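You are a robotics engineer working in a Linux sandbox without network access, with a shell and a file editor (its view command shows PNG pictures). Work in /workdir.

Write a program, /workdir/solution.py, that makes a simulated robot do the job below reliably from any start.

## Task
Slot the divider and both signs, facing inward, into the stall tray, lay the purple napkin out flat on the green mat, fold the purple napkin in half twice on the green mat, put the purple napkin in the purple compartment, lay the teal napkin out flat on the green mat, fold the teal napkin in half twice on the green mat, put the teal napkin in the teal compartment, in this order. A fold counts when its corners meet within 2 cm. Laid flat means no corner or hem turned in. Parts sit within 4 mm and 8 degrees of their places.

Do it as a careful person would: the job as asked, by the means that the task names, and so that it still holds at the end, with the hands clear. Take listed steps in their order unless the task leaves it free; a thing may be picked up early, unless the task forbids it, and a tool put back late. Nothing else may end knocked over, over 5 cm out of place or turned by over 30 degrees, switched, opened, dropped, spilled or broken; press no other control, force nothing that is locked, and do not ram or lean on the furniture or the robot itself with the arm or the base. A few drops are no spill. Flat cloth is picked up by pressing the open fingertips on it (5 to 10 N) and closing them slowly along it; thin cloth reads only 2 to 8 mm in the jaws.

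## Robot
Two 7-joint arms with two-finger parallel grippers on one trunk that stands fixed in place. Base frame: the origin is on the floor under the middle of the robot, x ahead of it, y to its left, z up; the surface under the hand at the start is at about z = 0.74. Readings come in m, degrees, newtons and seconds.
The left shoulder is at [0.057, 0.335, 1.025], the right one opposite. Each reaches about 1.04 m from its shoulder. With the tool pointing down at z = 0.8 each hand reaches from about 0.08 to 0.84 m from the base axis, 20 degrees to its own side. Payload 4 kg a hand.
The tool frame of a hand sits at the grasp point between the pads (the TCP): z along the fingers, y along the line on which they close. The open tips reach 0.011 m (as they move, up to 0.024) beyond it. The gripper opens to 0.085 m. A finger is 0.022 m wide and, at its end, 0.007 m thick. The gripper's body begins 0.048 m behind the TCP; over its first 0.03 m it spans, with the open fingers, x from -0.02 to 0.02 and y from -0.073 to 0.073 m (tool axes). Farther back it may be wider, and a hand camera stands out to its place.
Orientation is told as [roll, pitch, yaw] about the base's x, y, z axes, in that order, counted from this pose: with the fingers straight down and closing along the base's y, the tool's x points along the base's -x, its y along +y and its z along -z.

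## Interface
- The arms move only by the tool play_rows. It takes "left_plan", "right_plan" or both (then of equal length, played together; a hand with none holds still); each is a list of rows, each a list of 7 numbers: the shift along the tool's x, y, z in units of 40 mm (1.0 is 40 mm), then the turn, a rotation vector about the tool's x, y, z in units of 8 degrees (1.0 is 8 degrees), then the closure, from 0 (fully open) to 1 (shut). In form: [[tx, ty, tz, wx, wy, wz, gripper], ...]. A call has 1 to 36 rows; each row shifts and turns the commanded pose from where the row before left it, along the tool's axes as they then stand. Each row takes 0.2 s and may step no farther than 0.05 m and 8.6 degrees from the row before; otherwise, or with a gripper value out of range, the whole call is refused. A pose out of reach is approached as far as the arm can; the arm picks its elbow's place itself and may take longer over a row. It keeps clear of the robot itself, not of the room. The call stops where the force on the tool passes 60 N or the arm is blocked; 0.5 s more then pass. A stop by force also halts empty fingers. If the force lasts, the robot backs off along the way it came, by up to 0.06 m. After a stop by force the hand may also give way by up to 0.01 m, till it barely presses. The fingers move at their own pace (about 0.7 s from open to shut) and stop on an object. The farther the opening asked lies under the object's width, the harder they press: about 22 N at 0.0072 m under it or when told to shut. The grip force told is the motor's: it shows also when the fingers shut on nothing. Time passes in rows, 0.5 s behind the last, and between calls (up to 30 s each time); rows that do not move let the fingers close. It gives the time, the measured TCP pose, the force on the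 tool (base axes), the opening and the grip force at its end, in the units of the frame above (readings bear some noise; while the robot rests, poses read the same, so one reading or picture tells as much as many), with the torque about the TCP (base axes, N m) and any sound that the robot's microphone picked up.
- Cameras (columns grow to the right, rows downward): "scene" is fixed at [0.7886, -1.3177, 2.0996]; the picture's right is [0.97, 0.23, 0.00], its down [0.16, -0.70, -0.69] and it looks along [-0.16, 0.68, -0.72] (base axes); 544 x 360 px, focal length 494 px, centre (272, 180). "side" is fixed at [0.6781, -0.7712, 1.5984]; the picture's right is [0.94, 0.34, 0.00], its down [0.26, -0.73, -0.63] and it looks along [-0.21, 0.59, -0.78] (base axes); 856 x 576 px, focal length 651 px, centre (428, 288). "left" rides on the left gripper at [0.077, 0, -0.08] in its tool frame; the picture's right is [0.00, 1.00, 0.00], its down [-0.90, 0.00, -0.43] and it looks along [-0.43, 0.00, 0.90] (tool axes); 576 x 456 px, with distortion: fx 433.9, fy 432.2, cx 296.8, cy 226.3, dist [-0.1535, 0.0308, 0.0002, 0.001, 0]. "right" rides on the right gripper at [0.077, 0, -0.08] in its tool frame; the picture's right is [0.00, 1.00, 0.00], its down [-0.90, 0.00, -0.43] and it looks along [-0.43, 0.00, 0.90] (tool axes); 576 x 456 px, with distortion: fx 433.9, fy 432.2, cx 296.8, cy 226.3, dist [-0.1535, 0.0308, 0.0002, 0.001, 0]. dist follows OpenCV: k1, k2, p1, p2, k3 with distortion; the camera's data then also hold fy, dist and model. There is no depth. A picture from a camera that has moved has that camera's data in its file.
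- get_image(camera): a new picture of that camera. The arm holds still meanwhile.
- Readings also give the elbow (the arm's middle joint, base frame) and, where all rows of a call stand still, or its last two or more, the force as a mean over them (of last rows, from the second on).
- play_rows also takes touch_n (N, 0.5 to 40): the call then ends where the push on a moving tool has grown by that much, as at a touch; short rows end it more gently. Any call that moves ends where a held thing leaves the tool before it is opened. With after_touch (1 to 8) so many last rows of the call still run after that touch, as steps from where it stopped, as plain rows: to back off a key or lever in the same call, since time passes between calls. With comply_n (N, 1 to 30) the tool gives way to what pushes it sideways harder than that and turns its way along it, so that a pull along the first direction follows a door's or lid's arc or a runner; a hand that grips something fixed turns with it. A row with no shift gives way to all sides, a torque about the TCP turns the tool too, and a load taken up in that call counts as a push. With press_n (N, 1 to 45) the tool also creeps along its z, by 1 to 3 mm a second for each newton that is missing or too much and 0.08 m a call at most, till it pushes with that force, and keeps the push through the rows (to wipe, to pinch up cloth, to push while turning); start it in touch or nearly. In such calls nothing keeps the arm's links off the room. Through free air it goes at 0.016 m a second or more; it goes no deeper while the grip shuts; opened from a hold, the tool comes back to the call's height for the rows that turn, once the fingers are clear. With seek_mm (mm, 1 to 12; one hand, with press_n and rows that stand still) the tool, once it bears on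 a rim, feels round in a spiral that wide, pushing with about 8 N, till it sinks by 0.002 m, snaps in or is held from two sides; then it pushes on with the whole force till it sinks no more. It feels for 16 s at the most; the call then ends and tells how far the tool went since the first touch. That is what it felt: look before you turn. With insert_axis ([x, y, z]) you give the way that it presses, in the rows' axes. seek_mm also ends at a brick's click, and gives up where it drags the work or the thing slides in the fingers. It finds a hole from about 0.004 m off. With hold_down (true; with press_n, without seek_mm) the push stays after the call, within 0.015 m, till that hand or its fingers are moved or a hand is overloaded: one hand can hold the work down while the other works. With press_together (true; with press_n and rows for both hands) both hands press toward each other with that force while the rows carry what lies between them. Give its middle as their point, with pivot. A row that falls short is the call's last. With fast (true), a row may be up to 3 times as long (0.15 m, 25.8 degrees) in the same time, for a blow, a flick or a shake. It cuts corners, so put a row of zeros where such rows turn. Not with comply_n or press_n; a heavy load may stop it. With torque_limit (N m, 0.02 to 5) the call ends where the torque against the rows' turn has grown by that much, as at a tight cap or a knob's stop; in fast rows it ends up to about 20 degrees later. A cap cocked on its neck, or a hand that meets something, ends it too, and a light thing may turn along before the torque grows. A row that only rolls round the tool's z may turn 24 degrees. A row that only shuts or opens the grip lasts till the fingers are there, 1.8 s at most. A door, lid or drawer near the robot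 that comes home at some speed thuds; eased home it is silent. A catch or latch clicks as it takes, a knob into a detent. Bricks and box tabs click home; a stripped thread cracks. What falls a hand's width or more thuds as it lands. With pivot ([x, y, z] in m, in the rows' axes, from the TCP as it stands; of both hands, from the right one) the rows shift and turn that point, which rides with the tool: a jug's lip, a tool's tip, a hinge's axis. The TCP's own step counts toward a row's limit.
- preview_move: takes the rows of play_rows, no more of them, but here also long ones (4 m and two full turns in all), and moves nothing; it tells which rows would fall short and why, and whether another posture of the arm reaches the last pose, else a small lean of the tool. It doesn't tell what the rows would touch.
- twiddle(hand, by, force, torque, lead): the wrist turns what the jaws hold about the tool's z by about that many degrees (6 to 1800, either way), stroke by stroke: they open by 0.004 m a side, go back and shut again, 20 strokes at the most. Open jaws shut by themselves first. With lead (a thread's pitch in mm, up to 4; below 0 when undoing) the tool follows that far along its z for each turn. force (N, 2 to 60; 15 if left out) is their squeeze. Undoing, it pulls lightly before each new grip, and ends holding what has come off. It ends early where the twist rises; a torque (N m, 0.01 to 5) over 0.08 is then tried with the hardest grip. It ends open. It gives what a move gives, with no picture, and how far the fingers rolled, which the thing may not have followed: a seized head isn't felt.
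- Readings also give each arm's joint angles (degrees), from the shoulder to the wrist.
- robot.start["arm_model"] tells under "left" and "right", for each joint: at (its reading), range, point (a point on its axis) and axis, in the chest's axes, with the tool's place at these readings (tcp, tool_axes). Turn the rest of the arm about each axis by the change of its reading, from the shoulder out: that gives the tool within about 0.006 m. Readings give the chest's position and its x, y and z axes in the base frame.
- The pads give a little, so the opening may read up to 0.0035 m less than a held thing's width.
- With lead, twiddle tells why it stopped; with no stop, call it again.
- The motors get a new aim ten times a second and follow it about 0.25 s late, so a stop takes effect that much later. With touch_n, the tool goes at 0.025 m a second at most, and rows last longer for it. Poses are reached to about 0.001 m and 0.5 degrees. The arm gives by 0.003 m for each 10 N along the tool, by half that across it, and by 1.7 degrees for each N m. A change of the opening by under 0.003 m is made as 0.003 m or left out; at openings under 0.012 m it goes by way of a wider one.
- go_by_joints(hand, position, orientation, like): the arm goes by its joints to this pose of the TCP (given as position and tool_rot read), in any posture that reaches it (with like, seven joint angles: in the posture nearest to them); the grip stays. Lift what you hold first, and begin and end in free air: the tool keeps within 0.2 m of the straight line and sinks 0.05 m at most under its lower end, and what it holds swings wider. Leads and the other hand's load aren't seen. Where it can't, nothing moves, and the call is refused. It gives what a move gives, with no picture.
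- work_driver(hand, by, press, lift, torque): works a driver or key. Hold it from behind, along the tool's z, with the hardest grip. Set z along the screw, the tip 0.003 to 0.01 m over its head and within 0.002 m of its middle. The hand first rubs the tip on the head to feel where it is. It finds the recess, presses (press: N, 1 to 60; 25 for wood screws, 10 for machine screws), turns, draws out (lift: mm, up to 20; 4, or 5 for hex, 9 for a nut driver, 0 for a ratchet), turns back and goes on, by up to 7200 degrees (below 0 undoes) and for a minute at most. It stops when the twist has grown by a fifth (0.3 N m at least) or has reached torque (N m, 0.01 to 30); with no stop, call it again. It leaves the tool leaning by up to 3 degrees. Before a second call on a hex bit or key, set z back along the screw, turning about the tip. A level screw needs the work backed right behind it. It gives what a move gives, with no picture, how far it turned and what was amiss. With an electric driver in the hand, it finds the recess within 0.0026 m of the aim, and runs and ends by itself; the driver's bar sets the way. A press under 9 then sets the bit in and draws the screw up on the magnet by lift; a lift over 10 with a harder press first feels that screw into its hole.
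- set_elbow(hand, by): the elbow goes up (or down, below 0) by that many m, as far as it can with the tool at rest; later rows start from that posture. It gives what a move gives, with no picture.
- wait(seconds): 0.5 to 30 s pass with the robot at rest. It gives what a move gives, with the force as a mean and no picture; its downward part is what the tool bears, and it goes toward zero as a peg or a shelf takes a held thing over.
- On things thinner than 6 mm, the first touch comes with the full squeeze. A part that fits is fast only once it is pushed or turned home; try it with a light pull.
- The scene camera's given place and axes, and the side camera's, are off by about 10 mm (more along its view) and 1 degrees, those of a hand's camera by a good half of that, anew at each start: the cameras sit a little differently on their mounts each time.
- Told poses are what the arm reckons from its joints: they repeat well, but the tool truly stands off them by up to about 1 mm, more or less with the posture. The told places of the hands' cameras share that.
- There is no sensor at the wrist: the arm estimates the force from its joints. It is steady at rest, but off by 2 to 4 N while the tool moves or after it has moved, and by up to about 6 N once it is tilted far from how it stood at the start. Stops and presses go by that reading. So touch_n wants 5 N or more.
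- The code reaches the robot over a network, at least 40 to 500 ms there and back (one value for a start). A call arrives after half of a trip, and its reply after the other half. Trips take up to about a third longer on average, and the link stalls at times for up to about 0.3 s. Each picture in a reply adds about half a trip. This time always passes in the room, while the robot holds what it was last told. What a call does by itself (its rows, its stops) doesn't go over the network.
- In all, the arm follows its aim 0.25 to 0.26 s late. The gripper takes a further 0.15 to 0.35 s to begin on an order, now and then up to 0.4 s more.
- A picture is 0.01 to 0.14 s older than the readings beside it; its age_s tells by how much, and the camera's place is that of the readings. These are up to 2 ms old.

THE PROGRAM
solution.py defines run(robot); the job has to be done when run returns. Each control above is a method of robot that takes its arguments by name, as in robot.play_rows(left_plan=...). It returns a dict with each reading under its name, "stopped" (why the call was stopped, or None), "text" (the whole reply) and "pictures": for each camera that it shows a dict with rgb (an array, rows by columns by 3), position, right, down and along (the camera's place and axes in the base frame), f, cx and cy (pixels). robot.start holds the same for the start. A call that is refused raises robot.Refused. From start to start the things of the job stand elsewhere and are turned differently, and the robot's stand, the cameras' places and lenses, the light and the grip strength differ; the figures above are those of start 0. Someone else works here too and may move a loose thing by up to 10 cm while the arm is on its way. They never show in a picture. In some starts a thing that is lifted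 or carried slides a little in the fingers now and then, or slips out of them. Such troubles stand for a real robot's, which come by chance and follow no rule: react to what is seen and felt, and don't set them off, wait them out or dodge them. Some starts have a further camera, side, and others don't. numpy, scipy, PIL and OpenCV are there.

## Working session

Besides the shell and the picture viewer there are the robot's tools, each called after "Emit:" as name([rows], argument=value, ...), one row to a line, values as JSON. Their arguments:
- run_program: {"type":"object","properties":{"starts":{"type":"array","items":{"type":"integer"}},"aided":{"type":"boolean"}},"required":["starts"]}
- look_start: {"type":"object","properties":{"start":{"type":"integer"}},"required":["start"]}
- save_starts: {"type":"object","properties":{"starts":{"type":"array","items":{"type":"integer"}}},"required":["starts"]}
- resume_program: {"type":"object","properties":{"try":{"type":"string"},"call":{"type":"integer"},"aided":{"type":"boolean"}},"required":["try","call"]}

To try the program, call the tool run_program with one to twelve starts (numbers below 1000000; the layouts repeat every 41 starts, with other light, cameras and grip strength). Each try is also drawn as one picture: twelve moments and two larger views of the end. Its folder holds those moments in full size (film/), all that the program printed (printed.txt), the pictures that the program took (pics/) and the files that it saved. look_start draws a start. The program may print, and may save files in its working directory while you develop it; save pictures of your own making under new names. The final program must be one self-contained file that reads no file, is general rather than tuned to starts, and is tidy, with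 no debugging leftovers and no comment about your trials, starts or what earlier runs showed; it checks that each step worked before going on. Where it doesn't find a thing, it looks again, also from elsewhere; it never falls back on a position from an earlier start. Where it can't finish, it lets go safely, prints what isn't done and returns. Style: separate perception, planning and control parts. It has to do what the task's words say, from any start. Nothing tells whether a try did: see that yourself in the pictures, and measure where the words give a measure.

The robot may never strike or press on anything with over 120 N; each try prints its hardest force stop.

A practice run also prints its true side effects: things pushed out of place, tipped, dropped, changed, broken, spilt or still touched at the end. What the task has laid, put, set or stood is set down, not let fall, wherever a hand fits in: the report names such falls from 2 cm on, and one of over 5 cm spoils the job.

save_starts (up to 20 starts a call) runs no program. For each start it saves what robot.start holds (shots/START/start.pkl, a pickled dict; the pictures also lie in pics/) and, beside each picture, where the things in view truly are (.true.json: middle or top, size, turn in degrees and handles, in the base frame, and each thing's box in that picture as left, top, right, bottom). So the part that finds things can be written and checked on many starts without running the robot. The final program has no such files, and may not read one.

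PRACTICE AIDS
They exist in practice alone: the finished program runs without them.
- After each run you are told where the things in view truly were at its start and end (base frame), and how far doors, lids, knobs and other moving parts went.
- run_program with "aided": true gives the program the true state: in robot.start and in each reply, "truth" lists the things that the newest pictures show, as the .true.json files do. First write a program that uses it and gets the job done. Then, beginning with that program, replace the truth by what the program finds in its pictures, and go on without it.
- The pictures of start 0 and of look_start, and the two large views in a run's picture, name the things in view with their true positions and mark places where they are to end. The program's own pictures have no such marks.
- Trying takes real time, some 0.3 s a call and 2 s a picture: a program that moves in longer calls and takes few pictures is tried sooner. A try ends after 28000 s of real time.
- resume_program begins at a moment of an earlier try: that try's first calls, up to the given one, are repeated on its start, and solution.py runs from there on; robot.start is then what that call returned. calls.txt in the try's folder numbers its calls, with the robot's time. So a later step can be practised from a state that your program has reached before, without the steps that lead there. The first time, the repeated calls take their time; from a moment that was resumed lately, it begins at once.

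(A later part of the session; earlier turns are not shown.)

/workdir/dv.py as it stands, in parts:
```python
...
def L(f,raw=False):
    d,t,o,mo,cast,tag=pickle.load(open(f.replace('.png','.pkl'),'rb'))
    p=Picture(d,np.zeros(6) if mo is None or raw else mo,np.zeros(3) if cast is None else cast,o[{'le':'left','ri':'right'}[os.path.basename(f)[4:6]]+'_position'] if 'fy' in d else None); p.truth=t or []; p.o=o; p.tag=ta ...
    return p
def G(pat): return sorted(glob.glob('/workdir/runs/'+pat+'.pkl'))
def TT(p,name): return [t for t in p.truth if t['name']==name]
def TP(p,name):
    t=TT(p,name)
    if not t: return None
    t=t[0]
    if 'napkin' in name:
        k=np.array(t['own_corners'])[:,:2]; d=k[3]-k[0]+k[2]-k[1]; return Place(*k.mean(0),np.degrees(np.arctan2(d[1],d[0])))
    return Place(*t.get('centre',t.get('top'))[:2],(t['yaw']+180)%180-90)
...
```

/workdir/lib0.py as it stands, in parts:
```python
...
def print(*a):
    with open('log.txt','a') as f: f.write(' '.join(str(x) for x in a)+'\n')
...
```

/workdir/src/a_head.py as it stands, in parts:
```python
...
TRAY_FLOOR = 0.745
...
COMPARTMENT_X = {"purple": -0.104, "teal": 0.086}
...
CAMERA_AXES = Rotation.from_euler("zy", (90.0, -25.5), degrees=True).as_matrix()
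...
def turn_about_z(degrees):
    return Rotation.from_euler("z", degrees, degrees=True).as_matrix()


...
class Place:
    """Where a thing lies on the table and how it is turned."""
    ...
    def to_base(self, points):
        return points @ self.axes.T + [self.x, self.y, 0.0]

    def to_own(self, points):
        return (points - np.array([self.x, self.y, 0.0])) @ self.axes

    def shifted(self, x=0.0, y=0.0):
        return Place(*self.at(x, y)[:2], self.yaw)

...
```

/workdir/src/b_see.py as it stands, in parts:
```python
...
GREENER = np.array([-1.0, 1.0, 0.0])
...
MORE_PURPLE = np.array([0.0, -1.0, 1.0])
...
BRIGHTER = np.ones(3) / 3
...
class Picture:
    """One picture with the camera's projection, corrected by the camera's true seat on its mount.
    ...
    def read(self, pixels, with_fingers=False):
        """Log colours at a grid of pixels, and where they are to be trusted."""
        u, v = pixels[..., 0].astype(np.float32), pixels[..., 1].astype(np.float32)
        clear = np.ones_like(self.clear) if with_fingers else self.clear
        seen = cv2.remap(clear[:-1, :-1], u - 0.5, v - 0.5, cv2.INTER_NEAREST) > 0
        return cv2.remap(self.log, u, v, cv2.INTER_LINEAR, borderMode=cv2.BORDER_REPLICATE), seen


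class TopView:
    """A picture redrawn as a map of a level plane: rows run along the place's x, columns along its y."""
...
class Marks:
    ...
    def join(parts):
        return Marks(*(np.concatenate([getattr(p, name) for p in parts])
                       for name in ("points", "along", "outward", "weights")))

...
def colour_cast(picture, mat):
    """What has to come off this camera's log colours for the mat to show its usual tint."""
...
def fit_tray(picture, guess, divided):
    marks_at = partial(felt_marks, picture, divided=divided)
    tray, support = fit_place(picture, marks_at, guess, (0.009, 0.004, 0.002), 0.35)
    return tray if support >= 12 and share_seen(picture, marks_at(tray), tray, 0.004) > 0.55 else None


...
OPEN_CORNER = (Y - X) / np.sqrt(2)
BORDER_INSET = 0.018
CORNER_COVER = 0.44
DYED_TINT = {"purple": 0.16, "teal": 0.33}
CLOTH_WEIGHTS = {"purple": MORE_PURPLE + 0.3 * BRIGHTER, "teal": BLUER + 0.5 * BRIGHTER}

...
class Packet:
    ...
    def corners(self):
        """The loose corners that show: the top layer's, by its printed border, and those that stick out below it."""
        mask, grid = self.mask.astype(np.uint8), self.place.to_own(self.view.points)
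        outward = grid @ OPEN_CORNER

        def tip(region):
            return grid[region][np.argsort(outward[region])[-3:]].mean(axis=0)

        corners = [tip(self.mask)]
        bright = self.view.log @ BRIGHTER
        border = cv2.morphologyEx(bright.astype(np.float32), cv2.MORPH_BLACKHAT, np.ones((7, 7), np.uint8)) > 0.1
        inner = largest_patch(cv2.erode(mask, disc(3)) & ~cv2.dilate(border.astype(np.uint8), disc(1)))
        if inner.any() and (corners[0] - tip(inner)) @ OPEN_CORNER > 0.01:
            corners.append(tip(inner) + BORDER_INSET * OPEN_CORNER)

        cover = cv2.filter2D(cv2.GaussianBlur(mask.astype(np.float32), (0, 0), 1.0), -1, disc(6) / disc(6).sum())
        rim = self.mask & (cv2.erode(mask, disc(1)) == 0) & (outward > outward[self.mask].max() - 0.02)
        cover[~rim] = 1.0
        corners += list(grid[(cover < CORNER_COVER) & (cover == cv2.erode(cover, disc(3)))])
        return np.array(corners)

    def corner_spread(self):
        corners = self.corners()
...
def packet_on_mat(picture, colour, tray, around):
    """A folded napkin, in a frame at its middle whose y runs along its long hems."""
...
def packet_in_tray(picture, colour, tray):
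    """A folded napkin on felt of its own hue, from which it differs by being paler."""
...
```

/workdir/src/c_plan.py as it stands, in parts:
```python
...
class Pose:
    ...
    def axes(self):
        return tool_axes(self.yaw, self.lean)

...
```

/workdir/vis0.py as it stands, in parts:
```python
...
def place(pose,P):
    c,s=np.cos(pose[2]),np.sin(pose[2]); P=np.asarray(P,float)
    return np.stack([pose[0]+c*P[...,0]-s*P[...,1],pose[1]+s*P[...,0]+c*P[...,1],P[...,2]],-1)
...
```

View /workdir/sheet1.png

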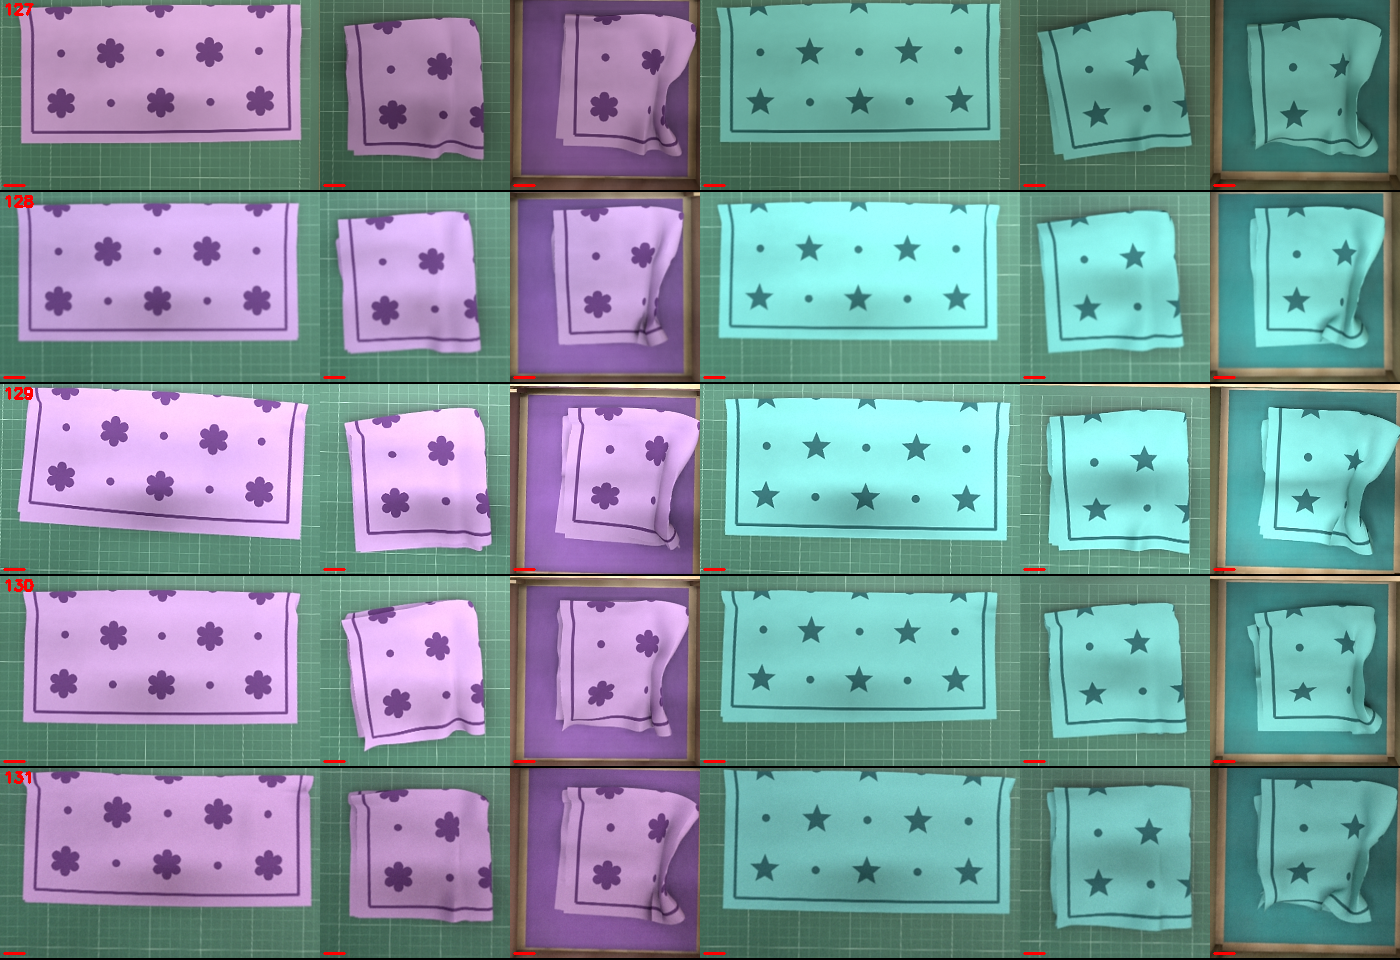

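View /workdir/sheet.png

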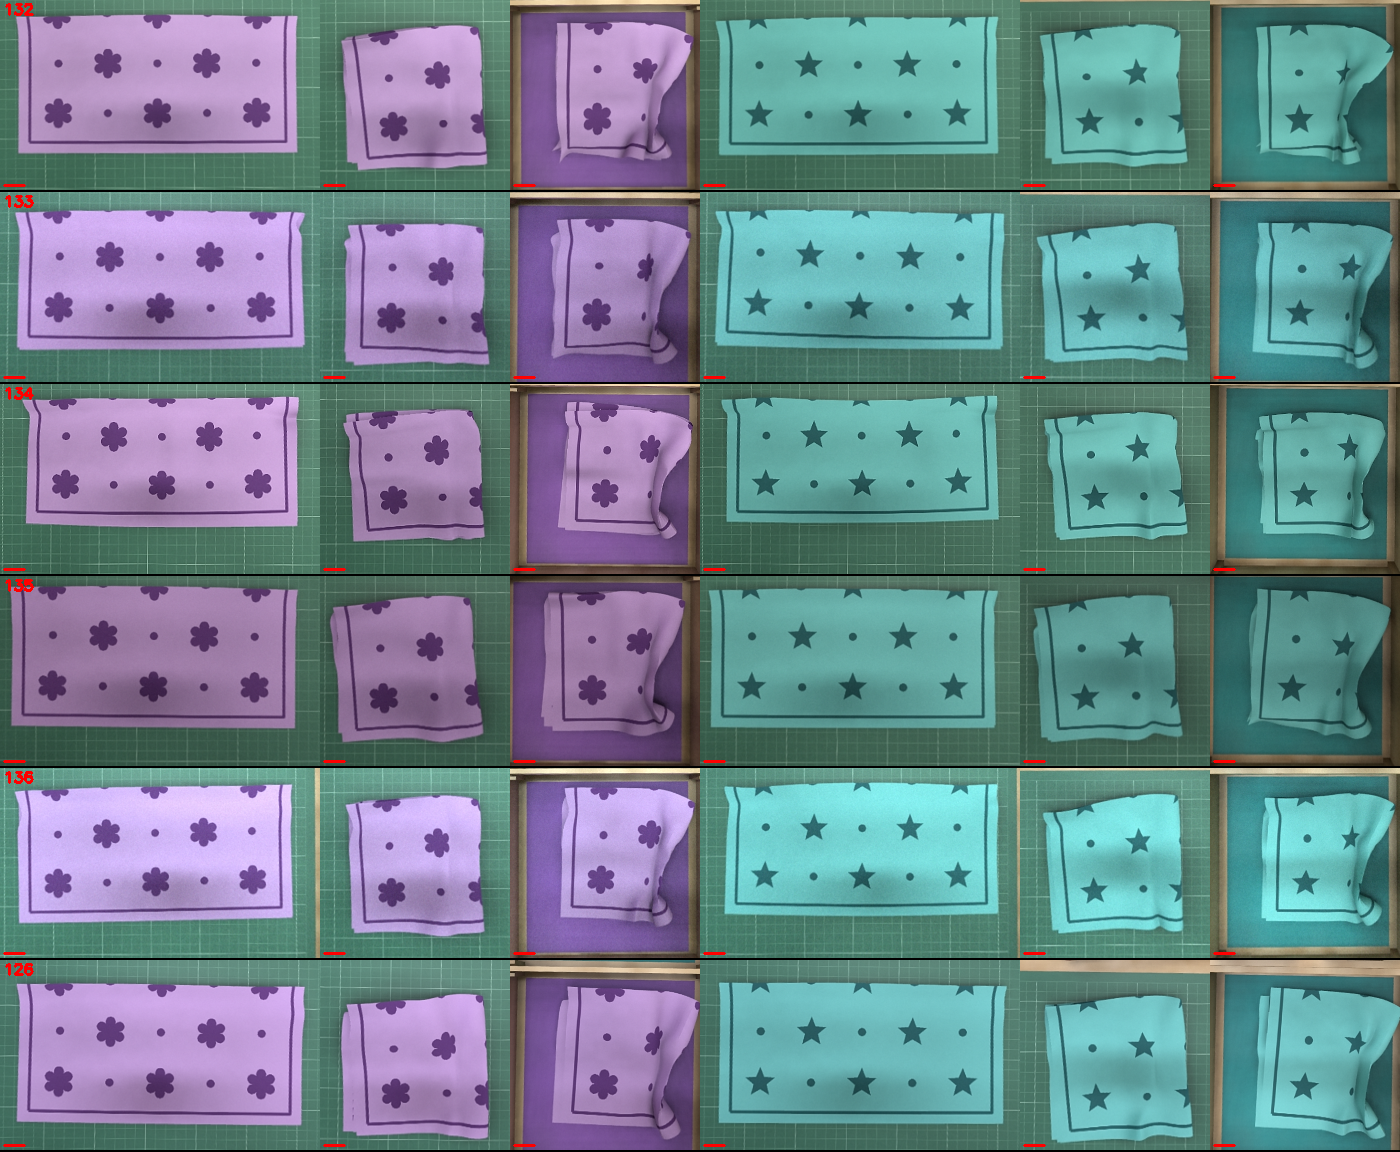

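```bash
cd /workdir; cp -r src src_065; ls runs/064_start123/*.pkl | xargs -n1 basename | tail -22 | tr '\n' ' '; ls runs/*/*tray*.pkl | sed 's/.*\///; s/^[0-9]*_//' | sort | uniq -c; ls runs | sed 's/_.*//' | uniq | tr '\n' ' '; cat t_pk2.py | head -40; cat jg.py | head -40
```

```text
189_ri_pinch_packet.pkl 207_ri_look_in_tray.pkl 215_ri_look_in_tray.pkl 216_sc_leads.pkl 219_le_try_look.pkl 221_le_try_look.pkl 223_le_undisturbed.pkl 229_le_try_look.pkl 231_le_undisturbed.pkl 237_le_try_look.pkl 239_le_pinch_middle_line.pkl 241_ri_pinch_middle_line.pkl 243_le_undisturbed.pkl 244_ri_undisturbed.pkl 256_ri_look_on_mat.pkl 258_ri_pinch_packet.pkl 273_ri_look_on_mat.pkl 275_ri_try_look.pkl 277_ri_look_on_mat.pkl 279_ri_pinch_packet.pkl 297_ri_look_in_tray.pkl 305_ri_look_in_tray.pkl       6 le_locate_tray.pkl
   1924 ri_locate_tray.pkl
    456 ri_look_in_tray.pkl
004 005 006 007 008 009 010 011 012 013 014 015 016 017 018 019 020 021 022 023 024 025 026 027 028 029 030 031 032 033 034 035 036 037 038 039 040 041 042 043 044 045 047 048 049 050 051 052 053 054 055 056 057 058 059 060 061 062 063 064 065 from dv import *
ims=[]
for f in G(sys.argv[1]):
    p=L(f); c=p.tag.split()[0]; tray=TP(p,'stall tray'); t=TT(p,c+' napkin')
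    if not t or not tray: continue
    try: pk=packet_in_tray(p,c,tray)
    except Trouble: continue
    m=pk.mask; v=pk.view; k=v.place.to_own(np.array(t[0]['own_corners']))*1000
    print(f[14:27],c[0],'x',np.round(v.xs[m.any(1)][[0,-1]]*1000),'y',np.round(v.ys[m.any(0)][[0,-1]]*1000),'corners x %.0f..%.0f y %.0f..%.0f'%(k[:,0].min(),k[:,0].max(),k[:,1].min(),k[:,1].max()))
    v=TopView(p,v.place,(0.22,0.22),0.00085,TRAY_FLOOR); im=np.clip(np.exp(v.log[...,::-1])-15,0,255).astype(np.uint8)
    for q in k/1000: cv2.circle(im,(int((q[1]-v.ys[0])/v.cell),int((q[0]-v.xs[0])/v.cell)),2,(0,0,255),-1)
    cv2.putText(im,f[14:30],(2,12),0,0.45,(255,255,255)); ims.append(im)
ims=ims[:24]; ims+=[ims[0]*0]*(-len(ims)%6); cv2.imwrite('v/a.png',np.vstack([np.hstack(ims[i:i+6]) for i in range(0,len(ims),6)]))
import glob,re,sys,numpy as np
def K(l): return np.array([[int(v) for v in m.split(',')] for m in re.findall(r'\(([-\d,]+)\)',l)])
def gap(k,n=3): return np.linalg.norm(k[:,None,:n]-k[None,:,:n],axis=2).max()
rows=[]
for run in sys.argv[1:]:
  for r in sorted(glob.glob(f'runs/{run}_*')):
    seq=[];nud=[]
    for l in open(r+'/log.txt'):
        if 'LOOK tray' in l and 'GAP' in l: seq.append((K(l),l.split()[-1]))
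        elif 'nudge' in l and seq: nud.append(l.split('nudge')[1].split())
        elif 'PUT_AWAY' in l:
            if len(seq)>1: rows.append((r[5:8]+' '+r[14:]+l.split('PUT_AWAY')[1][1],' '.join(re.findall(r'j\w=\S+',l)),nud[0],seq))
            seq=[];nud=[]
for n,v,nd,seq in sorted(rows,key=lambda r:(r[1],gap(r[3][0][0],2))):
    print(n,v,*nd,' -> '.join('%.0f/%.0f[%s] z%s'%(gap(k,2),gap(k),s,','.join(str(z-5) for z in k[:,2])) for k,s in seq))
```

```bash
cd /workdir && python jg.py 042 043 045 051 057 063 064 2>/dev/null | cut -c1-170 | tail -75; cat > t_ds.py <<'E'
from dv import *
from multiprocessing import Pool
def one(f):
    p=L(f); c=p.tag.split()[0]; tray=TP(p,'stall tray'); t=TT(p,c+' napkin')
    if not t or not tray: return None
    try: pk=packet_in_tray(p,c,tray)
    except Trouble: return None
    k=pk.place.to_own(np.array(t[0]['own_corners']))
    return f,c,k,pk.corners(),pk.mask,pk.view.log.astype(np.float16),pk.view.xs,pk.view.ys
fs=[f for f in G('*/*look_in_tray') if int(f[14:17])>=41]
R=[r for r in Pool(12).map(one,fs) if r]
pickle.dump(R,open('ds_tray.pkl','wb')); print(len(R))
E
python t_ds.py
```

```text
043 8p  60 z6.0 17/17[18] z2,0,0,1 -> 15/22[5] z19,1,8,15
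051 76t  60 z4.8 17/17[21] z5,0,3,2 -> 13/14[4] z4,0,4,2
064 118t  60 z5.6 17/17[17] z1,0,0,1 -> 10/13[1] z8,0,2,2
057 88p  60 z5.9 17/17[14] z7,7,8,7 -> 6/6[4] z11,9,11,10
064 116p  60 z6.6 18/18[15] z1,0,1,2 -> 4/7[10] z0,0,6,6
057 86p  58 z6.0 18/18[18] z2,0,1,1 -> 13/19[7] z16,0,2,1
057 88t  60 z4.8 18/18[20] z1,0,0,1 -> 11/13[5] z6,0,7,2
063 105t  32 z6.7 18/18[18] z1,0,1,1 -> 14/14[15] z0,0,1,1 -> 13/13[14] z0,0,1,1
051 78t  60 z5.1 19/20[22] z7,0,1,3 -> 9/13[4] z12,7,0,11
043 37p  60 z6.3 19/19[19] z2,0,1,1 -> 9/17[5] z16,0,7,7
051 77p  60 z6.3 19/19[20] z1,0,0,1 -> 10/10[7] z3,0,0,1
043 6t  60 z4.7 20/20[12] z2,1,0,1 -> 12/15[9] z13,0,6,8
064 119t  60 z5.1 20/20[25] z3,3,4,4 -> 6/9[10] z1,2,9,3
057 89t  46 z6.0 20/20[21] z1,0,4,1 -> 10/12[9] z6,0,8,3
057 90t  44 z5.9 20/21[24] z2,0,5,6 -> 12/12[10] z5,1,6,6
064 123t  60 z5.1 21/21[24] z1,0,0,1 -> 15/20[12] z13,0,12,6
043 6p  59 z6.3 22/22[15] z2,0,1,1 -> 11/11[6] z3,0,0,0
051 67p  60 z5.1 22/22[19] z0,0,0,1 -> 10/11[7] z3,1,6,5
057 84p  31 z6.6 22/23[24] z0,0,1,3 -> 18/18[19] z7,0,2,2 -> 16/18[2] z9,0,2,2
057 84t  60 z6.4 22/22[23] z1,0,1,1 -> 18/22[2] z18,0,6,0
063 112p  60 z6.1 23/23[24] z7,0,4,4 -> 14/17[12] z11,0,5,2
057 83t  60 z5.7 23/23[25] z1,0,0,1 -> 11/13[3] z8,0,4,2
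064 123p  60 z5.2 24/24[24] z1,0,0,1 -> 12/13[5] z5,1,5,2
064 115t  60 z5.2 25/25[26] z1,0,0,1 -> 16/17[12] z6,0,0,2
063 103t  60 z5.2 30/30[31] z0,0,5,2 -> 16/17[12] z0,0,6,7
063 108p  60 z5.1 31/31[28] z2,0,1,1 -> 15/19[8] z11,0,4,12
051 74p  60 z7.0 32/32[33] z2,0,0,1 -> 12/12[10] z9,0,9,2
063 110p  60 z5.0 32/32[32] z0,0,1,1 -> 9/11[14] z0,2,7,3
063 106p  28 z8.3 34/34[35] z0,0,0,1 -> 30/30[22] z0,0,0,1
057 80p  60 z6.3 34/34[31] z1,1,2,0 -> 15/15[18] z1,0,3,4 -> 15/15[17] z1,0,2,2
043 15t  60 z7.1 45/45[42] z4,0,0,1 -> 33/33[33] z0,0,0,1 -> 19/19[11] z0,0,5,5
057 87t  54 z6.4 59/60[71] z12,1,0,3 -> 55/55[64] z0,0,0,0 -> 42/42[42] z1,0,0,0 -> 34/34[30] z3,0,0,1
057 83p  55 z7.5 62/62[59] z4,0,0,1 -> 48/48[40] z1,0,0,3 -> 39/39[35] z1,0,0,2 -> 33/33[23] z0,0,1,2
057 89p  53 z6.8 99/103[51] z2,1,30,27 -> 77/80[53] z1,2,22,3 -> 77/79[46] z1,2,20,6 -> 77/79[44] z1,3,18,2
057 82p  60 z6.1 100/100[93] z5,0,13,10 -> 79/80[82] z2,0,2,19 -> 60/63[66] z2,0,0,19 -> 59/59[71] z0,0,0,1
057 90p  60 z6.4 158/159[73] z3,12,5,17 -> 136/136[64] z4,4,6,17 -> 141/142[57] z3,6,1,19 -> 136/137[57] z3,6,2,19
045 56t jg=12 56 z5.2 7/10[4] z3,0,7,2 -> 8/10[4] z3,0,6,2 -> 13/13[13] z0,0,3,1
045 57t jg=12 60 z5.0 7/7[12] z2,0,1,1 -> 11/17[4] z15,0,0,8 -> 11/11[5] z6,0,0,2
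045 64t jg=12 60 z5.1 9/9[6] z2,0,1,1 -> 9/10[9] z9,0,6,1 -> 9/9[6] z3,0,2,1
045 63p jg=12 60 z5.1 10/10[10] z2,0,0,1 -> 12/14[5] z8,0,7,8 -> 16/16[16] z0,0,2,2
045 64p jg=12 60 z6.3 11/11[14] z2,0,1,1 -> 13/15[1] z8,0,6,4 -> 14/14[10] z2,0,4,2
045 65t jg=12 60 z4.9 13/13[15] z2,0,1,1 -> 9/11[6] z8,0,7,1 -> 12/12[6] z1,0,2,0
045 61p jg=12 60 z5.1 17/17[18] z1,0,0,1 -> 11/12[4] z4,0,0,4 -> 14/14[14] z1,0,0,2
045 58t jg=12 60 z5.4 17/17[21] z2,0,0,5 -> 14/15[13] z9,0,6,12 -> 14/14[12] z2,0,2,3
045 58p jg=12 60 z6.4 18/18[17] z2,0,1,1 -> 14/14[5] z9,0,5,0 -> 14/14[7] z3,1,3,0
045 60p jg=12 60 z4.7 18/18[18] z1,0,0,0 -> 12/12[14] z5,0,0,1 -> 14/14[13] z1,0,0,0
045 62t jg=12 60 z4.9 43/43[16] z1,0,3,6 -> 40/40[6] z2,0,1,1 -> 44/44[23] z2,1,0,0
045 56p jg=12 56 z6.8 64/64[55] z1,0,0,0 -> 43/43[38] z2,0,0,1 -> 46/46[40] z3,0,0,1
042 13p jg=13 jd=0 60 z5.4 18/18[13] z2,0,1,1 -> 10/10[4] z6,0,5,5 -> 10/11[5] z2,0,0,2
042 1p jg=13 jd=0 60 z6.6 19/19[15] z2,0,1,1 -> 11/11[15] z1,0,0,1 -> 15/15[15] z0,0,0,1
042 6t jg=13 jd=0 60 z4.8 19/19[18] z1,0,0,1 -> 13/14[18] z4,0,6,1 -> 15/15[16] z1,0,4,0
042 2t jg=13 jd=0 60 z4.3 37/37[16] z1,1,0,1 -> 28/29[34] z0,3,4,4 -> 33/33[35] z2,3,6,5
042 6p jg=13 jd=8 35 z8.0 9/9[8] z2,0,0,1 -> 10/10[3] z8,0,0,1 -> 10/10[5] z4,0,0,1
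042 1t jg=13 jd=8 56 z5.8 13/13[15] z2,0,1,1 -> 9/11[10] z2,0,8,6 -> 12/12[12] z4,0,4,3
042 15p jg=13 jd=8 60 z7.3 16/16[11] z1,0,1,1 -> 13/14[3] z5,0,8,8 -> 14/14[1] z2,0,2,3
042 18p jg=13 jd=8 60 z5.9 20/20[21] z1,0,1,1 -> 21/26[10] z16,1,8,14 -> 22/22[11] z1,1,9,10
042 8t jg=13 jd=8 35 z6.8 20/20[13] z1,0,1,1 -> 8/12[8] z10,0,1,1 -> 9/9[7] z3,0,1,1
045 57p jg=17 60 z5.1 9/9[9] z2,0,1,1 -> 11/13[2] z9,0,4,4 -> 10/10[6] z3,0,1,1
045 63t jg=17 60 z5.2 9/9[10] z2,0,0,1 -> 9/11[5] z10,0,3,3 -> 10/10[6] z5,0,0,1
045 61t jg=17 60 z5.3 13/13[8] z2,0,1,1 -> 12/12[4] z8,0,0,7 -> 12/12[4] z2,0,0,0
045 66p jg=17 60 z6.2 15/15[18] z2,0,1,1 -> 10/12[4] z6,0,6,2 -> 12/13[7] z4,0,1,0
045 65p jg=17 60 z6.6 16/16[18] z1,0,0,1 -> 10/11[7] z6,0,3,1 -> 12/12[15] z3,0,0,1
045 59p jg=17 55 z5.5 19/19[7] z2,0,0,1 -> 12/13[11] z10,0,0,3 -> 12/12[13] z8,0,0,0
045 66t jg=17 60 z5.4 19/20[3] z9,0,3,8 -> 15/15[6] z8,0,4,5 -> 16/16[8] z3,0,0,3
045 59t jg=17 51 z6.6 25/25[28] z1,0,0,1 -> 16/19[13] z11,0,0,2 -> 18/18[18] z2,0,0,1
045 62p jg=17 60 z5.3 31/31[19] z1,0,1,2 -> 20/20[11] z4,2,6,0 -> 20/20[13] z0,0,2,0
045 60t jg=17 60 z6.0 37/37[81] z16,2,10,5 -> 31/33[64] z2,1,12,0 -> 25/26[61] z1,1,5,0
042 18t jg=8 jd=0 60 z5.2 13/13[13] z2,0,1,1 -> 5/13[6] z3,0,12,3 -> 8/8[3] z2,0,2,1
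042 7p jg=8 jd=0 60 z6.5 15/15[17] z2,0,1,1 -> 15/19[8] z16,0,13,10 -> 13/14[14] z9,0,4,7
042 37p jg=8 jd=0 36 z8.1 16/16[12] z1,0,1,1 -> 9/16[9] z15,0,9,3 -> 9/13[8] z12,0,4,2
042 7t jg=8 jd=0 60 z5.4 20/20[21] z0,0,1,1 -> 11/12[10] z1,1,6,8 -> 9/10[10] z1,1,4,5
042 2p jg=8 jd=0 60 z5.6 42/42[27] z2,0,0,1 -> 29/29[40] z0,0,0,1 -> 31/31[38] z0,0,0,1
042 15t jg=8 jd=8 60 z7.3 28/28[17] z2,0,1,1 -> 20/20[5] z7,0,9,0 -> 21/21[18] z2,0,1,0
042 37t jg=8 jd=8 60 z6.6 32/32[34] z0,0,0,0 -> 22/22[22] z2,0,1,1 -> 25/25[23] z0,0,1,1
042 5p jg=8 jd=8 60 z6.5 45/45[43] z1,0,1,0 -> 25/25[15] z5,0,11,1 -> 25/26[17] z8,0,4,3multiprocessing.pool.RemoteTraceback: 
"""
Traceback (most recent call last):
  File "/workdir/t_ds.py", line 4, in one
    p=L(f); c=p.tag.split()[0]; tray=TP(p,'stall tray'); t=TT(p,c+' napkin')
              ~~~~~~~~~~~~~^^^
IndexError: list index out of range
"""

The above exception was the direct cause of the following exception:

Traceback (most recent call last):
  File "/workdir/t_ds.py", line 11, in <module>
    R=[r for r in Pool(12).map(one,fs) if r]
                  ~~~~~~~~~~~~^^^^^^^^
IndexError: list index out of range
```

```bash
cd /workdir && cat > t_ds.py <<'E'
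from dv import *
from multiprocessing import Pool
def one(f):
    p=L(f); tray=TP(p,'stall tray')
    if not tray: return None
    aim=p.place+p.axes@(CAMERA_AXES.T@np.array([-0.31,0,0.95]))*0.27
    c='purple' if tray.to_own(aim)[0]<0 else 'teal'; t=TT(p,c+' napkin')
    if not t: return None
    try: pk=packet_in_tray(p,c,tray)
    except Trouble: return None
    k=pk.place.to_own(np.array(t[0]['own_corners']))
    return f,c,k,pk.corners(),pk.mask,pk.view.log.astype(np.float16),pk.view.xs,pk.view.ys
fs=[f for f in G('*/*look_in_tray') if int(f[14:17])>=41]
R=[r for r in Pool(12).map(one,fs) if r]
pickle.dump(R,open('ds_tray.pkl','wb')); print(len(R))
gap=lambda k,n=2:1000*np.linalg.norm(k[:,None,:n]-k[None,:,:n],axis=2).max()
seen=set(); first=[]
for r in R:
    key=(os.path.dirname(r[0]),r[1])
    if key not in seen: seen.add(key); first.append(r)
print(len(first))
for lo,hi in((0,10),(10,14),(14,17),(17,20),(20,25),(25,40)):
    S=[r for r in first if lo<=gap(r[2])<hi]; print(lo,hi,len(S),'flagged',sum(gap(r[3])>=14 for r in S),'missed:' ,[(r[0][14:17]+'_'+r[0].split('start')[1].split('/')[0]+r[1][0],round(gap(r[2])),round(gap(r[3]))) for r in S if gap(r[3])<14] if lo>=17 else '')
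E
python t_ds.py
```

```text
376
189
0 10 26 flagged 0 missed: 
10 14 36 flagged 10 missed: 
14 17 27 flagged 16 missed: 
17 20 35 flagged 23 missed: [('041_19t', 18, 13), ('041_23p', 20, 13), ('042_13p', 19, 13), ('042_15p', 17, 11), ('042_3p', 18, 12), ('042_3t', 18, 5), ('042_5t', 18, 9), ('043_2t', 19, 11), ('043_8t', 17, 12), ('045_59p', 20, 12), ('051_74t', 20, 6), ('063_106t', 17, 9)]
20 25 29 flagged 24 missed: [('041_24p', 24, 10), ('041_26t', 24, 13), ('043_13t', 23, 11), ('043_6t', 21, 13), ('045_66t', 21, 3)]
25 40 23 flagged 22 missed: [('051_76p', 36, 4)]
```

```bash
cd /workdir && cat > t_miss.py <<'E'
from dv import *
import json
R=pickle.load(open('ds_tray.pkl','rb'))
gap=lambda k,n=2:1000*np.linalg.norm(k[:,None,:n]-k[None,:,:n],axis=2).max()
seen=set(); first=[]
for r in R:
    key=(os.path.dirname(r[0]),r[1])
    if key not in seen: seen.add(key); first.append(r)
ims=[]
def tile(p,pk,k,name):
    est=pk.corners(); c=est[0]; pl=pk.place.shifted(c[0]+0.012,c[1]-0.012)
    v=TopView(p,pl,(0.064,0.064),0.00025,TRAY_FLOOR+0.002); im=np.clip((np.exp(v.log[...,::-1])-15)*1.2,0,255).astype(np.uint8)
    def px(q): q=pl.to_own(pk.place.to_base(q)); return int((q[1]-v.ys[0])/v.cell),int((q[0]-v.xs[0])/v.cell)
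    for cn in cv2.findContours(pk.mask.astype(np.uint8),0,1)[0]:
        for j,i in cn[:,0]: cv2.circle(im,px(np.array([pk.view.xs[i],pk.view.ys[j],0])),0,(0,255,255),-1)
    for q in k: cv2.circle(im,px(q),3,(0,0,255),-1)
    for q in est: cv2.circle(im,px(q),5,(255,255,255),1)
    im=np.ascontiguousarray(im[::-1,::-1]); cv2.putText(im,name+' %.0f/%.0f'%(gap(k),gap(est)),(2,14),0,0.5,(255,255,255)); return im
for r in first:
    if gap(r[2])>=17.5 and gap(r[3])<14:
        p=L(r[0]); pk=packet_in_tray(p,r[1],TP(p,'stall tray')); ims.append(tile(p,pk,r[2],r[0][14:17]+'_'+r[0].split('start')[1].split('/')[0]+r[1][0]))
def load(f):
    d=json.load(open(f+'.json')); d['rgb']=cv2.imread(f+'.png')[...,::-1]; return d
cast=colour_cast(Picture(load('runs/065_start122/pics/219_right')),Place(0.4,-0.035))
p=Picture(load('runs/065_start122/pics/237_right'),cast=cast); T=Place(0.435,-0.367); T=fit_tray(p,T,True) or T
pk=packet_in_tray(p,'purple',T); ims.append(tile(p,pk,Place(0.435+COMPARTMENT_X['purple'],-0.367).to_own(np.array([[0.283, -0.319, 0.747], [0.269, -0.325, 0.745], [0.272, -0.316, 0.746], [0.291, -0.313, 0.746]])),'122p'))
ims+=[ims[0]*0]*(-len(ims)%6); cv2.imwrite('m1.png',np.vstack([np.hstack(ims[i:i+6]) for i in range(0,len(ims),6)]))
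E
python t_miss.py
```

```text
(no output)
```

View /workdir/m1.png

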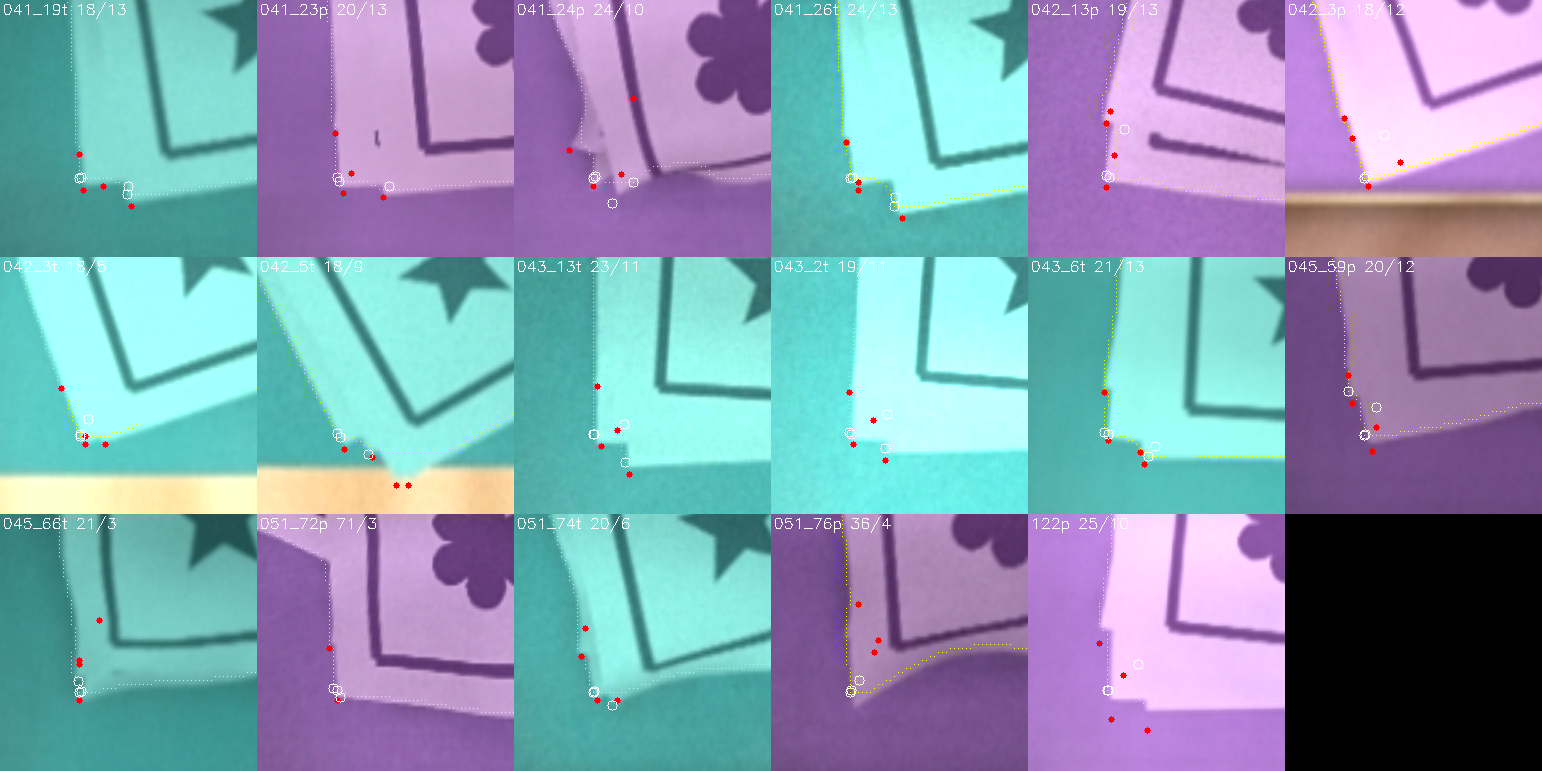

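```bash
cd /workdir && sed -n '/^class TopView/,/def best_match/p' src/b_see.py; cat > t_det.py <<'E'
from dv import *
R=pickle.load(open('ds_tray.pkl','rb'))
gap=lambda k,n=2:1000*np.linalg.norm(k[:,None,:n]-k[None,:,:n],axis=2).max()
seen=set(); first=[]
for r in R:
    key=(os.path.dirname(r[0]),r[1])
    if key not in seen and gap(r[2])<40: first.append(r)
    seen.add(key)
for lab,S in(('old',[r for r in first if int(r[0][14:17])<57]),('new',[r for r in first if int(r[0][14:17])>=57])):
    K=np.array([r[2][:,:2] for r in S])*1000
    print(lab,len(S),'gap',np.percentile([gap(r[2]) for r in S],(10,50,90)))
    for i in(1,2,3): print(' c%d-c0'%i,np.median(K[:,i]-K[:,0],0),(K[:,i]-K[:,0]).std(0))
    E_=[(r[3][1,:2]-r[2][0,:2])*1000 for r in S if len(r[3])>1]; print(' est top - c0',np.median(E_,0),np.percentile(np.abs(E_-np.median(E_,0)),80,axis=0))
    E_=[(r[3][0,:2]-r[2][np.argmax(r[2]@OPEN_CORNER),:2])*1000 for r in S]; print(' est tip - outermost',np.median(E_,0),np.percentile(np.abs(E_-np.median(E_,0)),80,axis=0))
E
python t_det.py
```

```text
class TopView:
    """A picture redrawn as a map of a level plane: rows run along the place's x, columns along its y."""

    def __init__(self, picture, place, size, cell, z=TABLE):
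        self.place, self.cell = place, cell
        self.xs, self.ys = (np.arange(-round(s / 2 / cell), round(s / 2 / cell) + 1) * cell for s in size)
        x, y = np.meshgrid(self.xs, self.ys, indexing="ij")
        self.points = place.to_base(np.stack([x, y, np.full_like(x, z)], axis=-1))
        self.log, self.seen = picture.read(picture.project(self.points))

    def tints(self):
        """Green over red, blue over green, and brightness."""
        log = cv2.GaussianBlur(self.log, (0, 0), 1.0)
        return log @ GREENER, log @ MORE_PURPLE, log @ BRIGHTER

    def best_match(self, patches, yaws, rim=0.02):
old 111 gap [ 9.1 17.2 26.2]
 c1-c0 [6. 3.] [9.1 6.5]
 c2-c0 [2. 9.] [7.  6.3]
 c3-c0 [8. 7.] [5.7 6.2]
 est top - c0 [ 2.6 -0.6] [3.  2.7]
 est tip - outermost [2.7 0.7] [1.3 1. ]
new 65 gap [ 9.1 16.  29.3]
 c1-c0 [6. 1.] [8.9 7.4]
 c2-c0 [4. 9.] [7.4 7.1]
 c3-c0 [9. 5.] [7.4 7.8]
 est top - c0 [ 1.6 -2.3] [4.  2.7]
 est tip - outermost [2.3 0.3] [1.3 1.3]
```

```bash
cd /workdir && cat > t_det.py <<'E'
from dv import *
R=pickle.load(open('ds_tray.pkl','rb'))
gap=lambda k,n=2:1000*np.linalg.norm(k[:,None,:n]-k[None,:,:n],axis=2).max()
seen=set(); first=[]
for r in R:
    key=(os.path.dirname(r[0]),r[1])
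    if key not in seen and gap(r[2])<40: first.append(r)
    seen.add(key)
def soft(r):
    log=cv2.GaussianBlur(r[5].astype(np.float32),(0,0),0.5); tint=log@(MORE_PURPLE if r[1]=='purple' else GREENER); return log@BRIGHTER-3*tint
def steps(r,thr,far=26,useb=True):
    mask,xs,ys=r[4],r[6],r[7]; out=[]; tip=r[3][0]
    im=cv2.GaussianBlur(r[5].astype(np.float32)@BRIGHTER,(0,0),0.5) if useb else soft(r)
    for flip in(0,1):
        m,g,al,ac=(mask,im,xs,ys) if not flip else (mask.T[::-1,::-1],im.T[::-1,::-1],ys[::-1],xs[::-1])
        i0=np.argmin(np.abs(al-tip[flip])); prof=[]
        for i in range(i0,min(i0+far+6,len(al))):
            js=np.nonzero(m[i])[0]
            if not len(js): break
            j=js[-1]; lo=max(j-3,0); d=-np.diff(g[i,lo:j+6]); 
            if len(d)<3: break
            w=np.maximum(d-0.3*d.max(),0); prof.append(lo+(w@np.arange(len(d)))/(w.sum()+1e-9)+0.5)
        p=np.array(prof)
        if len(p)<14: continue
        for t in range(5,len(p)-6):
            sl=(p[t+5]-p[t+1])/4; jump=p[t+1]-p[t-2]-3*sl
            if jump>thr:
                q=[al[i0+t],np.interp(p[t+1],np.arange(len(ac)),ac)]; out.append(np.r_[q[::-1] if flip else q,tip[2]])
    return np.array(out).reshape(-1,3)
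T=np.array([gap(r[2],3) for r in first])
def roc(name,S):
    S=np.array(S); o=[]
    for th in(13,14,15,16,17,18,19,20,21):
        o.append('%d: %d/%d/%d'%(th,((S<th)&(T>20)).sum(),((S>=th)&(T<=20)&(T>15)).sum(),((S>=th)&(T<=15)).sum()))
    print('%-16s'%name,'corr %.2f'%np.corrcoef(S,T)[0,1],' '.join(o))
print(len(T),(T>20).sum(),((T>15)&(T<=20)).sum(),'  thr: missed/needless(15-20)/needless(<15)')
roc('now',[gap(r[3]) for r in first])
for d in((6,4),(9,6),(9,3),(12,6)):
    roc('virtual%s'%(d,),[gap(np.r_[r[3],r[3][min(1,len(r[3])-1)][None]+np.r_[d,0]/1000]) for r in first])
for thr in(0.6,0.8,1.0,1.3,1.6):
    roc('steps %.1f'%thr,[gap(np.r_[r[3],steps(r,thr)]) for r in first])
E
python t_det.py
```

```text
176 53 55   thr: missed/needless(15-20)/needless(<15)
now              corr 0.73 13: 5/39/15 14: 7/37/12 15: 9/33/6 16: 9/30/1 17: 11/25/0 18: 12/16/0 19: 12/8/0 20: 19/7/0 21: 21/4/0
virtual(6, 4)    corr 0.75 13: 4/43/17 14: 6/42/14 15: 8/37/7 16: 9/33/1 17: 10/27/0 18: 11/16/0 19: 11/8/0 20: 18/7/0 21: 20/4/0
virtual(9, 6)    corr 0.74 13: 3/47/28 14: 6/44/21 15: 8/39/12 16: 8/36/3 17: 9/31/2 18: 10/21/2 19: 10/12/0 20: 18/9/0 21: 20/7/0
virtual(9, 3)    corr 0.73 13: 4/46/32 14: 6/43/24 15: 8/40/12 16: 8/35/4 17: 9/31/2 18: 10/21/1 19: 11/12/0 20: 18/8/0 21: 20/4/0
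virtual(12, 6)   corr 0.70 13: 0/55/68 14: 2/49/37 15: 3/45/25 16: 8/40/16 17: 9/33/10 18: 10/25/6 19: 10/18/2 20: 17/16/2 21: 19/10/2
steps 0.6        corr 0.75 13: 2/51/30 14: 2/48/21 15: 2/47/14 16: 3/44/8 17: 5/39/3 18: 7/33/3 19: 7/28/3 20: 9/22/3 21: 10/18/3
steps 0.8        corr 0.78 13: 2/49/26 14: 2/46/17 15: 2/45/10 16: 3/42/4 17: 6/36/1 18: 7/30/1 19: 7/25/1 20: 9/18/1 21: 10/14/1
steps 1.0        corr 0.78 13: 2/48/26 14: 2/45/17 15: 2/43/10 16: 3/40/4 17: 6/34/1 18: 7/28/1 19: 7/22/1 20: 9/17/1 21: 10/12/1
steps 1.3        corr 0.78 13: 2/48/24 14: 2/45/15 15: 3/43/10 16: 3/40/4 17: 6/34/1 18: 7/27/1 19: 7/21/1 20: 9/16/1 21: 10/11/1
steps 1.6        corr 0.76 13: 3/47/22 14: 3/45/14 15: 3/43/10 16: 3/39/4 17: 6/32/1 18: 7/26/1 19: 7/20/1 20: 9/15/1 21: 10/9/1
```

```bash
cd /workdir && python - <<'E'
def sub(f,a,b):
    s=open(f).read(); assert s.count(a)==1,(f,a,s.count(a)); open(f,'w').write(s.replace(a,b))
sub('src/b_see.py','''        return np.array(corners)

''','''        return np.array(corners + self._hem_steps(corners[0]))

    def _hem_steps(self, tip):
        """Where an open hem's outline jumps outward on the way from the tip: there, too, a layer has its corner."""
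        maps = self.mask, cv2.GaussianBlur(self.view.log @ BRIGHTER, (0, 0), 0.5), self.place.to_own(self.view.points)
        steps = []
        for mask, bright, grid in (maps, [map_.swapaxes(0, 1)[::-1, ::-1] for map_ in maps]):
            rows = np.argmin(np.linalg.norm(grid[:, 0] - tip, axis=1)) + np.arange(32)
            rows = rows[np.isin(rows, np.flatnonzero(mask.any(axis=1)))]
            rim = mask.shape[1] - 1 - mask[rows, ::-1].argmax(axis=1)
            fall = -np.diff(bright[rows[:, None], np.clip(rim[:, None] + np.arange(-3, 6), 0, mask.shape[1] - 1)])
            weights = np.maximum(fall - 0.3 * fall.max(axis=1, keepdims=True), 1e-6)
            edge = rim + weights @ np.arange(8) / weights.sum(axis=1)
            at = np.arange(6, len(rows) - 5)
            jumps = edge[at] - edge[at - 3] - 0.75 * (edge[at + 4] - edge[at])
            steps += list(grid[rows[at - 1], rim[at]][jumps > HEM_STEP / self.view.cell])
        return steps

''')
sub('src/b_see.py','CORNER_COVER = 0.44\n','CORNER_COVER = 0.44\nHEM_STEP = 0.0011\n')
E
cat > t_ds2.py <<'E'
from dv import *
from multiprocessing import Pool
gap=lambda k,n=2:1000*np.linalg.norm(k[:,None,:n]-k[None,:,:n],axis=2).max()
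def one(f):
    p=L(f); tray=TP(p,'stall tray'); aim=p.place+p.axes@(CAMERA_AXES.T@np.array([-0.31,0,0.95]))*0.29
    ts=[t for t in p.truth if 'napkin' in t['name']]
    if not ts: return None
    t=min(ts,key=lambda t:np.linalg.norm(np.array(t['centre'][:2])-aim[:2])); c=t['name'].split()[0]; K=np.array(t['own_corners'])
    if gap(K)>40: return None
    try:
        if 'tray' in os.path.basename(f):
            if not tray: return None
            pk=packet_in_tray(p,c,tray)
        else: pk=packet_on_mat(p,c,tray or Place(0.45,-0.9),Place(*t['centre'][:2]))
    except Trouble: return None
    new=pk.corners(); pk._hem_steps=lambda tip:[]
    return f,c,'tray' in os.path.basename(f),pk.place.to_own(K),pk.corners(),new
fs=[f for f in G('*/*look_in_tray')+G('*/*look_on_mat') if int(f[14:17])>=41]
R=sorted([r for r in Pool(12).map(one,fs) if r],key=lambda r:r[0]); pickle.dump(R,open('ds2.pkl','wb'))
for tray in(True,False):
  seen=set(); first=[]; later=[]
  for r in R:
    if r[2]!=tray: continue
    key=(os.path.dirname(r[0]),r[1]); (later if key in seen else first).append(r); seen.add(key)
  for lab,S in(('first',first),('later',later)):
    T=np.array([gap(r[3],3) for r in S]); print('tray' if tray else 'mat',lab,len(T),(T>20).sum(),((T>15)&(T<=20)).sum())
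    for name,i in(('old',4),('new',5)):
        E_=np.array([gap(r[i]) for r in S]); print('  ',name,'corr %.2f'%np.corrcoef(E_,T)[0,1],' '.join('%d: %d/%d/%d'%(th,((E_<th)&(T>20)).sum(),((E_>=th)&(T<=20)&(T>15)).sum(),((E_>=th)&(T<=15)).sum()) for th in(14,15,16,17,18,20,25,28,30)))
    for name,i in(('old',4),('new',5)):
        mid=lambda k:(lambda c:turn_about_z(45)@(c.min(0)+c.max(0))/2)(k@turn_about_z(45))[:2]
        D=np.array([(mid(r[i])-mid(r[3]))*1000 for r in S if gap(r[i])>15]); print('   aim error',name,D.mean(0),D.std(0))
E
time python t_ds2.py
```

```text
tray first 181 58 55
   old corr 0.74 14: 7/37/12 15: 10/33/6 16: 10/30/1 17: 12/25/0 18: 13/16/0 20: 20/7/0 25: 34/0/0 28: 40/0/0 30: 43/0/0
   new corr 0.80 14: 2/44/14 15: 2/40/9 16: 4/37/3 17: 7/34/1 18: 7/25/1 20: 9/15/1 25: 29/2/1 28: 38/2/0 30: 39/0/0
   aim error old [-0.   0.5] [3.4 2.4]
   aim error new [0.1 0. ] [3.5 2.2]
tray later 166 30 43
   old corr 0.56 14: 18/13/10 15: 18/10/6 16: 18/8/4 17: 19/7/2 18: 19/3/0 20: 20/1/0 25: 24/0/0 28: 24/0/0 30: 25/0/0
   new corr 0.44 14: 8/22/45 15: 9/20/42 16: 11/18/33 17: 11/14/30 18: 13/14/26 20: 14/10/24 25: 19/1/13 28: 22/1/3 30: 23/0/1
   aim error old [-0.2  0.9] [3.9 3.5]
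   aim error new [-0.1 -3.3] [3.1 4.7]
mat first 189 26 30
   old corr 0.82 14: 4/20/13 15: 4/17/6 16: 4/15/3 17: 4/15/2 18: 4/10/0 20: 7/4/0 25: 18/0/0 28: 21/0/0 30: 23/0/0
   new corr 0.88 14: 3/27/25 15: 3/25/15 16: 3/21/5 17: 3/19/4 18: 3/14/1 20: 3/4/1 25: 14/0/0 28: 18/0/0 30: 21/0/0
   aim error old [-0.4  0.3] [2.4 1.9]
   aim error new [0.2 0.1] [2.5 1.8]
mat later 216 17 27
   old corr 0.73 14: 4/15/12 15: 4/13/8 16: 4/11/4 17: 4/7/2 18: 4/5/0 20: 5/2/0 25: 11/0/0 28: 12/0/0 30: 14/0/0
   new corr 0.72 14: 3/23/35 15: 3/21/29 16: 3/18/19 17: 3/9/14 18: 3/6/9 20: 3/4/6 25: 5/0/3 28: 8/0/1 30: 12/0/1
   aim error old [-1.8  1.7] [2.9 3.6]
   aim error new [-1.4  0.2] [2.4 3.8]
real	0m30.883s
user	0m54.838s
sys	0m5.231s
```

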